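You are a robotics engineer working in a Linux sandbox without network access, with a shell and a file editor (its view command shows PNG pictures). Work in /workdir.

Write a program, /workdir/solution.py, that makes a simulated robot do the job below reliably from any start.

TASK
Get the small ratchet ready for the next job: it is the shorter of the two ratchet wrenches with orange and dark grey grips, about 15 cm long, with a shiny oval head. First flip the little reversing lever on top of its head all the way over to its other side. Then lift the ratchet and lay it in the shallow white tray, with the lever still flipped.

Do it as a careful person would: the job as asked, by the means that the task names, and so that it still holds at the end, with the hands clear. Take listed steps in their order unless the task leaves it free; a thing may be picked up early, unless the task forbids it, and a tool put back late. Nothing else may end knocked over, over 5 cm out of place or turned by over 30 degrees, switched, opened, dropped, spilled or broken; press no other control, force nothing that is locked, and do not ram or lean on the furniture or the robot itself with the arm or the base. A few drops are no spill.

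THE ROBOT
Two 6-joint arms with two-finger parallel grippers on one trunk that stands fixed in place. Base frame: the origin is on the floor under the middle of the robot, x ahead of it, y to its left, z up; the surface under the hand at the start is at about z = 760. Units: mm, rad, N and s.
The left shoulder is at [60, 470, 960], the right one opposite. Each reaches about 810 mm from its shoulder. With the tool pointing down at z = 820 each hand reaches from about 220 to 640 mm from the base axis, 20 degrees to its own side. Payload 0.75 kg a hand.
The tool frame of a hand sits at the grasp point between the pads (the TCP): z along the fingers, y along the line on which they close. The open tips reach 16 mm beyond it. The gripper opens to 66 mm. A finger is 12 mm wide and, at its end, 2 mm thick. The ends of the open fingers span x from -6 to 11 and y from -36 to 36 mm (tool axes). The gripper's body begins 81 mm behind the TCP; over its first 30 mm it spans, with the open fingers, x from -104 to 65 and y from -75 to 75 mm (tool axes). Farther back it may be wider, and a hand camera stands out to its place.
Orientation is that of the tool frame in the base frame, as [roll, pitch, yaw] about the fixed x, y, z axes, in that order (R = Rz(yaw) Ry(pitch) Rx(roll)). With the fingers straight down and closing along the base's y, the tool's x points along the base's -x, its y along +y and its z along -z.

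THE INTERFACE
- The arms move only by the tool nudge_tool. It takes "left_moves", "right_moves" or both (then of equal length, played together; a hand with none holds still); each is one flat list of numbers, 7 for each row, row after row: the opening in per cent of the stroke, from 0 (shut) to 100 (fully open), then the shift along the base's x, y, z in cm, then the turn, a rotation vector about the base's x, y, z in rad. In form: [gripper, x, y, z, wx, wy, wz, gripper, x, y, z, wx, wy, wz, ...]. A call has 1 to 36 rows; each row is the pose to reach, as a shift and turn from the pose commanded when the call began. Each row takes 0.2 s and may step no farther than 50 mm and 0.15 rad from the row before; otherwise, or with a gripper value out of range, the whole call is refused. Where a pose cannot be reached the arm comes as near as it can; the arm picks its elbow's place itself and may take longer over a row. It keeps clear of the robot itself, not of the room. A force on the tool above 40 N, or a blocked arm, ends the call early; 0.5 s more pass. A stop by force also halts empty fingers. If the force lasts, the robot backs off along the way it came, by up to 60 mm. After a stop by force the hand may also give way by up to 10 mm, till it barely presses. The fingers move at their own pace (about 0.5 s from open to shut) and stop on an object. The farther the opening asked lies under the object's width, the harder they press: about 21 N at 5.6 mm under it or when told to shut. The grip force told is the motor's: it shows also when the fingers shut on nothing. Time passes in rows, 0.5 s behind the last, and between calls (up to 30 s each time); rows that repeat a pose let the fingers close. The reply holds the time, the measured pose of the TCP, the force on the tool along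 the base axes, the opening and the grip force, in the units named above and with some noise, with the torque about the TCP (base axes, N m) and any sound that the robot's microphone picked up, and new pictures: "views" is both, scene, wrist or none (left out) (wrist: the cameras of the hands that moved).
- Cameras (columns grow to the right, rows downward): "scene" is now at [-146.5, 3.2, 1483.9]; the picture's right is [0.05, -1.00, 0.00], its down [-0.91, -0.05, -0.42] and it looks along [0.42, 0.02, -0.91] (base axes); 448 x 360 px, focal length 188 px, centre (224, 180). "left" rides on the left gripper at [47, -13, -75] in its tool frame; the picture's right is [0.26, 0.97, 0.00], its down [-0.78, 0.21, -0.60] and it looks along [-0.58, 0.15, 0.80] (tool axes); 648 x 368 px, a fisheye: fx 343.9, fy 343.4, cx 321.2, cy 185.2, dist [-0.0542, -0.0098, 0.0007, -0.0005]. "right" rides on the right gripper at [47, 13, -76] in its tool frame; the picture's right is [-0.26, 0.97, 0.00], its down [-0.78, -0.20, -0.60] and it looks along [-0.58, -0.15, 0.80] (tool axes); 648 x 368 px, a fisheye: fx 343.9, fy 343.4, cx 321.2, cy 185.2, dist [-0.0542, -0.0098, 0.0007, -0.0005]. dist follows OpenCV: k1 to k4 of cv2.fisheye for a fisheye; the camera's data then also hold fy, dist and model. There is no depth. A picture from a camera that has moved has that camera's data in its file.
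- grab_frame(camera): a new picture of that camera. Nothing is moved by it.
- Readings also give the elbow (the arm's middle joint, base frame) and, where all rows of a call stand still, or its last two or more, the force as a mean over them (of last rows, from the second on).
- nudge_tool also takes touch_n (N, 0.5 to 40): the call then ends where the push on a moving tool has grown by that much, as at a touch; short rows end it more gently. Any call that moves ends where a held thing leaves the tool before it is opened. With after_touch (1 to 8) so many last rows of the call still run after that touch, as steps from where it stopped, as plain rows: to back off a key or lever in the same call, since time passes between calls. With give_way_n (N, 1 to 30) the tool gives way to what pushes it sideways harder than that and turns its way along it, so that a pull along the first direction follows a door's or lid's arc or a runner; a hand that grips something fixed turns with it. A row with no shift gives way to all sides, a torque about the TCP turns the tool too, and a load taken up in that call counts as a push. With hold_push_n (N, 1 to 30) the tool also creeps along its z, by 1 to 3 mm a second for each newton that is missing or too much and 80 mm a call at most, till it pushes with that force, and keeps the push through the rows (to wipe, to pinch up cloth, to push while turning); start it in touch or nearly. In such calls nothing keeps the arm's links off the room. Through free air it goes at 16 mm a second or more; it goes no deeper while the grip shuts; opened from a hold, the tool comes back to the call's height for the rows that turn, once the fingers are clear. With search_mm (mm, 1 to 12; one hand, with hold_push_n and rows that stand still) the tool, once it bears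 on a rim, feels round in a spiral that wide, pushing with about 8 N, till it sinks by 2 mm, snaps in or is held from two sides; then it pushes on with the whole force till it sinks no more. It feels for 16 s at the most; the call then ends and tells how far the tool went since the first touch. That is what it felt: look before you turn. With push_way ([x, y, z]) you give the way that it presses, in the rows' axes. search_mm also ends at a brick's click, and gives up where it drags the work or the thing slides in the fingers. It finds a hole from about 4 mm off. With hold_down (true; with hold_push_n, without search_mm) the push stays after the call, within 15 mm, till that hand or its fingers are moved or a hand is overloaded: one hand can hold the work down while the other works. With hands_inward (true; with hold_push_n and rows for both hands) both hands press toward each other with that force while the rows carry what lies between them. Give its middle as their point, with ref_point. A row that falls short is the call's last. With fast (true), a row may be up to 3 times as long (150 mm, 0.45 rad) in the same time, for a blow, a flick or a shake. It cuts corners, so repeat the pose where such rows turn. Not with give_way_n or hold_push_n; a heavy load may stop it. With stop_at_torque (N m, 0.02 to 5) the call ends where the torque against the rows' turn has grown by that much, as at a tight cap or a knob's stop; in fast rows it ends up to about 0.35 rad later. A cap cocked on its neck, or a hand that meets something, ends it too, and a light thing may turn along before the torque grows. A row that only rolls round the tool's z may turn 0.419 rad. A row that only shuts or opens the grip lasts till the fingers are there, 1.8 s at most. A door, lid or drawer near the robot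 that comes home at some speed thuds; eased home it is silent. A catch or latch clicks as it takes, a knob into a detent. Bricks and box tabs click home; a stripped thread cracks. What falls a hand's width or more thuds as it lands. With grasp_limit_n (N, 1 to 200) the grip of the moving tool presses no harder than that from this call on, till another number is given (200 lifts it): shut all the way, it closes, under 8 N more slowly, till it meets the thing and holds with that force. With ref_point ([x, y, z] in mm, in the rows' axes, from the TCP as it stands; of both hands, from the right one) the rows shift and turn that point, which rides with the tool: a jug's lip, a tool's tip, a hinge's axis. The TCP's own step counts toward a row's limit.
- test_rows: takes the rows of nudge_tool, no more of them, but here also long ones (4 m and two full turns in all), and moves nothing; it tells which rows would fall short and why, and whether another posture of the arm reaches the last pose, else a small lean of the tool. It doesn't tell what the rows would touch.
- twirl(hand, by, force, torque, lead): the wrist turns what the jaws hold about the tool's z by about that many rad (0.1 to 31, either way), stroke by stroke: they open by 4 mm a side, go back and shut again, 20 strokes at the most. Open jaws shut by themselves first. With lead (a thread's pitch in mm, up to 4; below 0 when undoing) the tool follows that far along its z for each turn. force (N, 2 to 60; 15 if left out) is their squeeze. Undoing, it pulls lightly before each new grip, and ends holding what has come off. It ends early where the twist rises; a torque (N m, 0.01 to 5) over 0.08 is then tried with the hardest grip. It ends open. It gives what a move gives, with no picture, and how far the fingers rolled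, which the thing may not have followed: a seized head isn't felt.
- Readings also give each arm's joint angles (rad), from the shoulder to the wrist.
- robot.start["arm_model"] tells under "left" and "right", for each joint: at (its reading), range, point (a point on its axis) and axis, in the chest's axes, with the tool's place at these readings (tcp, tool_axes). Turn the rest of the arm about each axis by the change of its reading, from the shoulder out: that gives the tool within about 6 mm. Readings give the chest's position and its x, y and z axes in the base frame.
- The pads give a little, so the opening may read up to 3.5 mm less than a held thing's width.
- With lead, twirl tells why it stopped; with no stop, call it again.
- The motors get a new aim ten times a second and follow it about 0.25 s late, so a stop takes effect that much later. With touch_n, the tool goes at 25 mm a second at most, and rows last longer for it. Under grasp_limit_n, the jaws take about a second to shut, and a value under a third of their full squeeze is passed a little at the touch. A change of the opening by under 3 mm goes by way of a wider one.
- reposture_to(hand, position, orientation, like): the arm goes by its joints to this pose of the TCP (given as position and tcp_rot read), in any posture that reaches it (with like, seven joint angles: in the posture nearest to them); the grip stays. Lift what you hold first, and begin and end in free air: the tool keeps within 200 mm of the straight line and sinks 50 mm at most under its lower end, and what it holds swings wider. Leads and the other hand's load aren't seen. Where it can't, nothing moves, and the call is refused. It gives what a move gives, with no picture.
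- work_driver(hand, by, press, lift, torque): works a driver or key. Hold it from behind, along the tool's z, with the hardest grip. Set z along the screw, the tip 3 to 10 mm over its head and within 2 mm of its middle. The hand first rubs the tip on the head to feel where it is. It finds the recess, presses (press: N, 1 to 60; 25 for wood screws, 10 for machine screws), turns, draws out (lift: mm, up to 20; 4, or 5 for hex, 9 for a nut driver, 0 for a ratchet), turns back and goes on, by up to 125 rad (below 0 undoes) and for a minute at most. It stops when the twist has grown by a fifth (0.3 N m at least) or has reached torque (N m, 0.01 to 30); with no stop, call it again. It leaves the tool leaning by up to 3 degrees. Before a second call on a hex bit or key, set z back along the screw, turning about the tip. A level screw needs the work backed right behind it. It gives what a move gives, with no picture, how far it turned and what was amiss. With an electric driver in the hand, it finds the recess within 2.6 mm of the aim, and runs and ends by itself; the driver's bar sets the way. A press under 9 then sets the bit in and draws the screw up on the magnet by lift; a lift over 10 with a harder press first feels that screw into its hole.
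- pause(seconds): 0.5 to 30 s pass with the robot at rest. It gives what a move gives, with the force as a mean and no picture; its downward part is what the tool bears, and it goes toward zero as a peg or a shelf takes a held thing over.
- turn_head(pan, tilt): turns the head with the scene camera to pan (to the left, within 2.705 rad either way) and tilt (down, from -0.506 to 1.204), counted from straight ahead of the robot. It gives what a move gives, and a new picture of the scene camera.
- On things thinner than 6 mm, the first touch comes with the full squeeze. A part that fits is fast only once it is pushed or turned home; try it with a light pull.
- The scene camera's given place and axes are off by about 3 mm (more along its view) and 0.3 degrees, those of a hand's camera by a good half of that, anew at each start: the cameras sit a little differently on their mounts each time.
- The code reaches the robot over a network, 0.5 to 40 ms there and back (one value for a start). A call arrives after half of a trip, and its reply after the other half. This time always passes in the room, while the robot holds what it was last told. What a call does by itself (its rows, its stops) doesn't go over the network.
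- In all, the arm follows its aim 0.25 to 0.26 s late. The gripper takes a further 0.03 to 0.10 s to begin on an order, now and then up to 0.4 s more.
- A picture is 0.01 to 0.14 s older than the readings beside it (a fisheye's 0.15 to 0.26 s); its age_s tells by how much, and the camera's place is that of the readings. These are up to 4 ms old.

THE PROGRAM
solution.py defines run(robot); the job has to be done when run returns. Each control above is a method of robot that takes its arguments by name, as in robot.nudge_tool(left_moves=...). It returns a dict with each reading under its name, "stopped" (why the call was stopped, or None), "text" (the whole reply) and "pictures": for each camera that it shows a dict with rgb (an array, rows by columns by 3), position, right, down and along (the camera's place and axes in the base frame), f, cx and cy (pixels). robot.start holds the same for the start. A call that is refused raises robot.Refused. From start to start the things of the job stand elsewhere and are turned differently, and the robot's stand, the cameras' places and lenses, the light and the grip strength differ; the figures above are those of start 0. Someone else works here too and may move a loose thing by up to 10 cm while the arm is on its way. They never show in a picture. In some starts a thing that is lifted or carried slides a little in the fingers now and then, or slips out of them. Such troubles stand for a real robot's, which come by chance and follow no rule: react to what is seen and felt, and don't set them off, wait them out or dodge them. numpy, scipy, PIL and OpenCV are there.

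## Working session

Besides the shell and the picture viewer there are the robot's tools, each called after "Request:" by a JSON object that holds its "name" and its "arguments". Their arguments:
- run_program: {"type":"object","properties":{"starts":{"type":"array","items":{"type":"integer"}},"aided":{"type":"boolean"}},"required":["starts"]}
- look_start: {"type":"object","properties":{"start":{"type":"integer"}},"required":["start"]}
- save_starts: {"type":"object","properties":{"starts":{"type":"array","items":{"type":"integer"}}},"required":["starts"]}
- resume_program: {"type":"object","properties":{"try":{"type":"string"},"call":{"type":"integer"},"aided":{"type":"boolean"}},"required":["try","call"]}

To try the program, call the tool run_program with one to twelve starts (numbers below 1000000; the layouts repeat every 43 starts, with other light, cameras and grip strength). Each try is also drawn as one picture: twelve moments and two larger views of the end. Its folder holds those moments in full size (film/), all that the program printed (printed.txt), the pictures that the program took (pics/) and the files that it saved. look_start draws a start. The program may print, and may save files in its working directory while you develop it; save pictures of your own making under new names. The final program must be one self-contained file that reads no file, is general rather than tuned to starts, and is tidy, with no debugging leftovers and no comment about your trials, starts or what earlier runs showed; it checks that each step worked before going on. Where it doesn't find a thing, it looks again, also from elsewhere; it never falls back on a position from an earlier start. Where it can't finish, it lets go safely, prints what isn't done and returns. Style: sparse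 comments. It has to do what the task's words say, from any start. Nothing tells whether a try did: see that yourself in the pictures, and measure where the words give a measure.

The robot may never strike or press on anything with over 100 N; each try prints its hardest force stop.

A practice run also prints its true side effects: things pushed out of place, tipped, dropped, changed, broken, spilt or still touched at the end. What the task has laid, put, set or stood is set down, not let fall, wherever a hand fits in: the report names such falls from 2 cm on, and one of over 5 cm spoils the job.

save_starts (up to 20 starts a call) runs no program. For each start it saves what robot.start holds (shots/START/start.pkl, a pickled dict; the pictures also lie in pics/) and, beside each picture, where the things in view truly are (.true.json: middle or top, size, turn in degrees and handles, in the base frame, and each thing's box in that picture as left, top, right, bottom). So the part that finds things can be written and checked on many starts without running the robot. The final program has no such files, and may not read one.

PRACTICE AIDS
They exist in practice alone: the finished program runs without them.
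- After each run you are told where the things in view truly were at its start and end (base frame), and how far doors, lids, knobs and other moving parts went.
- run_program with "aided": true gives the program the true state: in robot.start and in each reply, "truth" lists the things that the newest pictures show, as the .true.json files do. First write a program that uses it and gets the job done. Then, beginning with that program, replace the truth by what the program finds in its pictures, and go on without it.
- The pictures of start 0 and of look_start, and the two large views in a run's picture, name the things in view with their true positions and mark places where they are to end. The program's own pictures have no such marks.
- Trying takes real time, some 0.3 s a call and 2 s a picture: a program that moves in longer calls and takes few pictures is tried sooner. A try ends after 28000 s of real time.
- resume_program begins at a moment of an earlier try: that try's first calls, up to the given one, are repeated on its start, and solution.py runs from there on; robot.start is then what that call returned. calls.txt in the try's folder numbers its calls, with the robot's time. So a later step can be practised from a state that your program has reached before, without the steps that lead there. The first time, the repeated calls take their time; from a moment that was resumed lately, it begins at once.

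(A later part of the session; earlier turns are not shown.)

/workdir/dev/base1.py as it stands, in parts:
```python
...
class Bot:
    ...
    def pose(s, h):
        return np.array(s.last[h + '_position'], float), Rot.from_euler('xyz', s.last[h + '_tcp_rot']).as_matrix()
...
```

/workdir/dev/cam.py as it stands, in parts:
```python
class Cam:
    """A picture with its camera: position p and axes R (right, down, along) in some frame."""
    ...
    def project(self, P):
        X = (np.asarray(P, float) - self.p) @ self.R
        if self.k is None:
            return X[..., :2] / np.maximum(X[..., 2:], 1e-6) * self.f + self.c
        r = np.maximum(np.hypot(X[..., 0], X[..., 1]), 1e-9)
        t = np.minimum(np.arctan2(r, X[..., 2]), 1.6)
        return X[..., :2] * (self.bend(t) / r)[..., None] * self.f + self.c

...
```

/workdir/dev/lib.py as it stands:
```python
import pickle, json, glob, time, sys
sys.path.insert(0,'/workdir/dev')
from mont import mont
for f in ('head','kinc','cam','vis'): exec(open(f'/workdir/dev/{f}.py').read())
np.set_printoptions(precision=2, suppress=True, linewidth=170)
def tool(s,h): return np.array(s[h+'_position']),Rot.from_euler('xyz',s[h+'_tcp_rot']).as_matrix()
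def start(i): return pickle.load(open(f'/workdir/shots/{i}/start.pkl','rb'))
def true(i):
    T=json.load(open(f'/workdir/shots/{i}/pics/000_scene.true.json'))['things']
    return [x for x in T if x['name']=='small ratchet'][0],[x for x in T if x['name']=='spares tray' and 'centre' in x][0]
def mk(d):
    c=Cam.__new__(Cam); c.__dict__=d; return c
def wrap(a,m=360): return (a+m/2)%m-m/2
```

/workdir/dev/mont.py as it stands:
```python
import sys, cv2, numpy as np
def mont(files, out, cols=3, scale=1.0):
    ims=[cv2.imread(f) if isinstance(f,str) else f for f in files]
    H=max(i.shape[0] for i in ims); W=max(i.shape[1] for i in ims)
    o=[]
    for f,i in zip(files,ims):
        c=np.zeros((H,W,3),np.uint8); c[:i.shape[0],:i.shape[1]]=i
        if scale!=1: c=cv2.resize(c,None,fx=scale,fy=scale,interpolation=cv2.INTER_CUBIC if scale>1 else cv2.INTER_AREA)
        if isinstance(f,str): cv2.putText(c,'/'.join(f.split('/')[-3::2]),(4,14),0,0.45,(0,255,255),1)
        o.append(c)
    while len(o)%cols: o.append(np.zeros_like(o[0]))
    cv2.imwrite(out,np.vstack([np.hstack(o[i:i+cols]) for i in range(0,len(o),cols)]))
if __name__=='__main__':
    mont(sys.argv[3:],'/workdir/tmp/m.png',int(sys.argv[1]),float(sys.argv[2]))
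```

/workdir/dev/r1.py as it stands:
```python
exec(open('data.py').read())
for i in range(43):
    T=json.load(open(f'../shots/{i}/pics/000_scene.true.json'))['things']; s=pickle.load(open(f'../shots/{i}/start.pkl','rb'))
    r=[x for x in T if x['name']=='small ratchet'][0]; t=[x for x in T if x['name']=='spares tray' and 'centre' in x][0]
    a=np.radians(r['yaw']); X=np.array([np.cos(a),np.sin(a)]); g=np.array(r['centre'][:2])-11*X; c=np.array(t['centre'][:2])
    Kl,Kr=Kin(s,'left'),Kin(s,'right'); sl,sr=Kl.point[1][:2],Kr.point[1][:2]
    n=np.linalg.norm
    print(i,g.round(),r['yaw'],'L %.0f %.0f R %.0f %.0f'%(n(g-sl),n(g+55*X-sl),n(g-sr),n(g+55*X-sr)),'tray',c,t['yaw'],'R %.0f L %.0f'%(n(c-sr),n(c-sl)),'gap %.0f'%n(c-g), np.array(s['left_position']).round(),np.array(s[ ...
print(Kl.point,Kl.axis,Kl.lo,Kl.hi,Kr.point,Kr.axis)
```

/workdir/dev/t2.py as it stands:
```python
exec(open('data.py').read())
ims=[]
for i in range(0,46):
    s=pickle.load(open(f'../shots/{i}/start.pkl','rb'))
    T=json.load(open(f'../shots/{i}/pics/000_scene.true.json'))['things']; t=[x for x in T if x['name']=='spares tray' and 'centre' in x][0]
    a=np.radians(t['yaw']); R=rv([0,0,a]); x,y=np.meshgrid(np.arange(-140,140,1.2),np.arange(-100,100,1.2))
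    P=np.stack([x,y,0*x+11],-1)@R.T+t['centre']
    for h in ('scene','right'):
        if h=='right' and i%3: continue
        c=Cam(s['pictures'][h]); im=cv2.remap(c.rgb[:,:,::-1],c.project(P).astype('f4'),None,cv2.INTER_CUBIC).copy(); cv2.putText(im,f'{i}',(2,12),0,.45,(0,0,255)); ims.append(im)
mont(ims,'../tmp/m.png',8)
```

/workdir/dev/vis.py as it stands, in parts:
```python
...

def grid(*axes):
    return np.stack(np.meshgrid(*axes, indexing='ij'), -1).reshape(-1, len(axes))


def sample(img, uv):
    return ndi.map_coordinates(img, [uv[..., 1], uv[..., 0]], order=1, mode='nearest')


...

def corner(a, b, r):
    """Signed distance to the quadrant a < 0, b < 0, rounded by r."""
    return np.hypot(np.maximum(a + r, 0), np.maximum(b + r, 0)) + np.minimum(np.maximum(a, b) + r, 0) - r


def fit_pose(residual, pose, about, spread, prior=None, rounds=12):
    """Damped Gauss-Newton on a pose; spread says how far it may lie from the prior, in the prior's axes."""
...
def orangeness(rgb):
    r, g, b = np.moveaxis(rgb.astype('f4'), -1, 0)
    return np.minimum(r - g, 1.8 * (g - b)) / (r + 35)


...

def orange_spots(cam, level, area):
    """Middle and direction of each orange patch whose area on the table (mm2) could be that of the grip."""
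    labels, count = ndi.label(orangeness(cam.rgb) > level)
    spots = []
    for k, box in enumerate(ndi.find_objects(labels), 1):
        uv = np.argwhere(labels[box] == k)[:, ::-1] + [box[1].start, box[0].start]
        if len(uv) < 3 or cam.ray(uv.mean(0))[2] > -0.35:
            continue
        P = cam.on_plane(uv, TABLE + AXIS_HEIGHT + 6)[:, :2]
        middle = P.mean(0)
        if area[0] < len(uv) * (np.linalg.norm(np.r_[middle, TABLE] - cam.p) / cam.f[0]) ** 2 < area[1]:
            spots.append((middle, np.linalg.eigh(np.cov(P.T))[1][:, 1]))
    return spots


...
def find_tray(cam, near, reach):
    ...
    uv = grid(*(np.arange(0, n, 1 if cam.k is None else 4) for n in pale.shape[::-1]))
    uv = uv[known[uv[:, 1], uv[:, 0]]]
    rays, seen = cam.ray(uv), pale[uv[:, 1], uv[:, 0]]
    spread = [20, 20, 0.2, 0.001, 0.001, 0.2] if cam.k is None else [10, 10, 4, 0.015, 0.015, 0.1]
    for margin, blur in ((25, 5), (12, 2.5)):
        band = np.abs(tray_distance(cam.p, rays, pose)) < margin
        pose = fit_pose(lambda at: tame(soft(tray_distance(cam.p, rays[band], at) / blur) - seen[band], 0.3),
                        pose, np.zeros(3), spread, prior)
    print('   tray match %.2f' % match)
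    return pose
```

```bash
cd /workdir; ls runs/010_start8/pics | head -100 | tr '\n' ' '; cat runs/014_start8/calls.txt | tail -5 | cut -c1-200; python3 dev/mont.py 2 1.2 runs/010_start8/pics/080_right.png runs/010_start8/pics/022_right.png $(ls runs/014_start8/pics/*left.png | sed -n '4p;$p')
```

```text
000_left.json 000_left.png 000_right.json 000_right.png 000_scene.json 000_scene.png 005_left.json 005_left.png 007_left.json 007_left.png 009_left.json 009_left.png 011_left.json 011_left.png 014_left.json 014_left.png 016_left.json 016_left.png 018_right.json 018_right.png 020_right.json 020_right.png 022_right.json 022_right.png 025_right.json 025_right.png 027_right.json 027_right.png 029_right.json 029_right.png 035_right.json 035_right.png 036_scene.json 036_scene.png 041_right.json 041_right.png 042_scene.json 042_scene.png 047_right.json 047_right.png 048_scene.json 048_scene.png 052_right.json 052_right.png 053_scene.json 053_scene.png 061_right.json 061_right.png 064_right.json 064_right.png 068_right.json 068_right.png 071_right.json 071_right.png 074_right.json 074_right.png 078_right.json 078_right.png 080_right.json 080_right.png 083_right.json 083_right.png 085_right.json 085_right.png 140 117.7 s nudge_tool
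141 117.7 s grab_frame
142 118.9 s nudge_tool
143 119.8 s nudge_tool
144 119.8 s grab_frame
```

View /workdir/tmp/m.png

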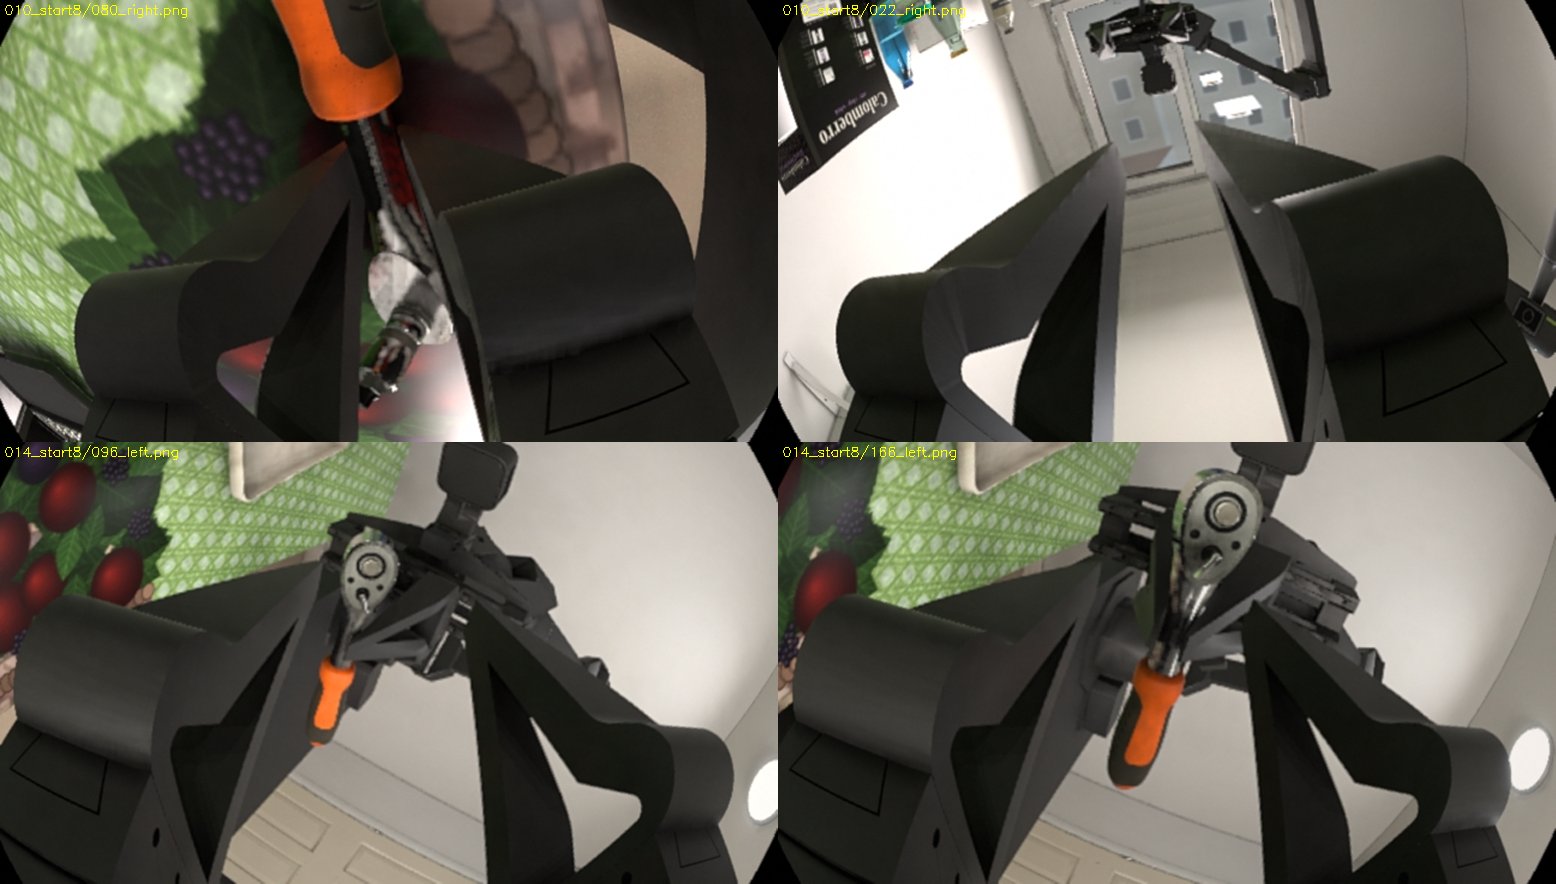

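```bash
cd /workdir/dev; mkdir -p old; mv base0.py base1.py e[1-8].py f[1-3].py g[1-3].py h[1-4].py kin.py plate0.py r1.py t1.py t2.py fing.py grip.py old/; cp kinc.py old/kinc_num.py
cat > head.py <<'E'
"""Flips the small ratchet's reversing lever and lays the ratchet in the white tray.

The ratchet lies on its lever, so one hand holds it up while a fingertip of the other pushes the lever over.
The arms' readings are coarse, so every close move is aimed with the moving hand's own camera.
A pose is a pair (position, rotation matrix); lengths are in mm.
"""
import copy

import cv2
import numpy as np
from scipy import ndimage as ndi
from scipy.spatial.transform import Rotation as Rot

UP = np.array([0, 0, 1.])
STROKE = 66.
TABLE = 760.
RIM = TABLE + 22


class Trouble(Exception):
    pass


# ---------------------------------------------------------------- geometry

def unit(v):
    v = np.asarray(v, float)
    return v / np.linalg.norm(v)


def level(v):
    return unit([v[0], v[1], 0])


def rv(v):
    return cv2.Rodrigues(np.asarray(v, float))[0]


def logr(R):
    return Rot.from_matrix(R).as_rotvec()


def frame(z, x):
    z = unit(z)
    x = unit(x - np.dot(x, z) * z)
    return np.column_stack([x, np.cross(z, x), z])


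def join(a, b):
    return a[0] + a[1] @ b[0], a[1] @ b[1]


def inverse(a):
    return -a[1].T @ a[0], a[1].T


def points(pose, local):
    return pose[0] + np.asarray(local, float) @ pose[1].T


def grid(*axes):
    return np.stack(np.meshgrid(*axes, indexing='ij'), -1).reshape(-1, len(axes))


def corner(a, b, r):
    """Signed distance to the quadrant a < 0, b < 0, rounded by r."""
    return np.hypot(np.maximum(a + r, 0), np.maximum(b + r, 0)) + np.minimum(np.maximum(a, b) + r, 0) - r


E
cat > kinc.py <<'E'
class Kin:
    """Kinematics of one arm: waist, shoulder, elbow and three wrist joints that meet in a point."""
    USED = [0, 1, 3, 4, 5, 6]

    def __init__(self, start, side):
        model = start['arm_model'][side]
        C, c = np.array(start['chest axes']).T, np.array(start['chest position'])
        self.at = np.array(model['at'])[self.USED]
        self.lo, self.hi = np.array(model['range'])[self.USED].T
        self.point = np.array(model['point'])[self.USED] @ C.T + c
        self.axis = np.array([unit(C @ model['axis'][i]) for i in self.USED])
        self.tool = C @ model['tcp'] + c, Rot.from_matrix(C @ np.array(model['tool_axes']).T).as_matrix()
        tcp, _, pts, axes = self.chain(np.zeros(6))
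        self.shoulder, self.way = pts[1], np.sign(axes[0, 2])
        upper = pts[2] - pts[1]
        self.upper, self.crook = np.linalg.norm(upper), np.arctan2(upper[0], upper[2])
        self.fore, self.hand = np.linalg.norm(pts[4] - pts[2]), np.linalg.norm(tcp - pts[4])

    def chain(self, q):
        link, pts, axes = (np.zeros(3), np.eye(3)), [], []
        for point, axis, angle in zip(self.point, self.axis, q - self.at):
            pts.append(points(link, point))
            axes.append(link[1] @ axis)
            R = rv(axis * angle)
            link = join(link, (point - R @ point, R))
        return *join(link, self.tool), np.array(pts), np.array(axes)

    def fk(self, q):
        return self.chain(q)[:2]

    def jacobian(self, q):
        p, _, pts, axes = self.chain(q)
        return np.vstack([np.cross(axes, p - pts).T, axes.T])

    def wrist(self, pose):
        return pose[0] - self.hand * pose[1][:, 2] - self.shoulder

    def spare(self, pose):
        """How much farther the arm could stretch."""
        return self.upper + self.fore - np.linalg.norm(self.wrist(pose))

    def ik(self, pose):
        w, a, b = self.wrist(pose), self.upper, self.fore
        waist = np.arctan2(w[1], w[0])
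        bend = np.arccos(np.clip((w @ w - a * a - b * b) / (2 * a * b), -1, 1))
        slope = np.arctan2(np.hypot(w[0], w[1]), w[2]) - np.arctan2(b * np.sin(bend), a + b * np.cos(bend))
        M = (rv(UP * waist) @ rv([0, slope + bend, 0])).T @ pose[1]
        wrist = np.arctan2(M[1, 2], M[0, 2]), np.arccos(np.clip(M[2, 2], -1, 1)), np.arctan2(M[2, 1], -M[2, 0])
        return np.array([waist, slope - self.crook, bend + self.crook, *wrist]) * [self.way, 1, 1, self.way, 1, self.way]

    def ease(self, pose):
        """The least margin (about in rad) to a joint's stop, a straight wrist or full stretch."""
        q = self.ik(pose)
        return min((q - self.lo).min(), (self.hi - q).min(), q[4] - 0.25, self.spare(pose) / 80)


E
python3 - <<'E'
import re
s=open('vis.py').read()
s=s.replace('''def grid(*axes):
    return np.stack(np.meshgrid(*axes, indexing='ij'), -1).reshape(-1, len(axes))


''','').replace('''def corner(a, b, r):
    """Signed distance to the quadrant a < 0, b < 0, rounded by r."""
    return np.hypot(np.maximum(a + r, 0), np.maximum(b + r, 0)) + np.minimum(np.maximum(a, b) + r, 0) - r


''','').replace("    print('   tray match %.2f' % match)\n","    dbg('tray match %.2f' % match)\n").replace('def orange_spots(cam, level, area)','def orange_spots(cam, least, area)').replace('orangeness(cam.rgb) > level','orangeness(cam.rgb) > least')
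s+='''

def table_edge(cam):
    """How far ahead of the robot the green cloth begins."""
    x, y = np.arange(100, 500, 3.), np.arange(-400, 401, 10.)
    uv = cam.project(grid(x, y, [TABLE]))
    r, g, b = (sample(c.astype('f4'), uv).reshape(len(x), -1) for c in np.moveaxis(cam.rgb, -1, 0))
    green = ndi.uniform_filter((2 * g - r - b) / (r + g + b + 60), (3, 5)) > 0.09
    return np.median(x[green.argmax(0)][green.any(0)]) if green.any() else x[-1]
'''
open('vis.py','w').write(s)
E
echo "def dbg(*a,**k): pass" >> lib.py
cat > t6.py <<'E'
exec(open('lib.py').read())
rng=np.random.default_rng(0)
for h in ('left','right'):
    k=Kin(start(7),h); e=0
    for _ in range(200):
        q=rng.uniform([-1,-.5,.5,-3,.2,-3],[1,1,2,3,2,3]); e=max(e,np.abs(k.ik(k.fk(q))-q).max()) if k.wrist(k.fk(q))[0]>100 else e
    print(e)
print([(i,table_edge(Cam(start(i)['pictures']['scene']))) for i in range(46)])
E
python3 t6.py | sed 's/np.float64//g'
```

```text
0.007004847688286686
0.004137777268567344
[(0, (220.0)), (1, (235.0)), (2, (211.0)), (3, (208.0)), (4, (244.0)), (5, (235.0)), (6, (214.0)), (7, (205.0)), (8, (220.0)), (9, (235.0)), (10, (235.0)), (11, (217.0)), (12, (214.0)), (13, (208.0)), (14, (211.0)), (15, (214.0)), (16, (214.0)), (17, (238.0)), (18, (241.0)), (19, (289.0)), (20, (241.0)), (21, (286.0)), (22, (238.0)), (23, (238.0)), (24, (232.0)), (25, (211.0)), (26, (232.0)), (27, (244.0)), (28, (235.0)), (29, (241.0)), (30, (238.0)), (31, (292.0)), (32, (217.0)), (33, (208.0)), (34, (244.0)), (35, (211.0)), (36, (238.0)), (37, (238.0)), (38, (214.0)), (39, (235.0)), (40, (232.0)), (41, (286.0)), (42, (211.0)), (43, (214.0)), (44, (238.0)), (45, (211.0))]
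```

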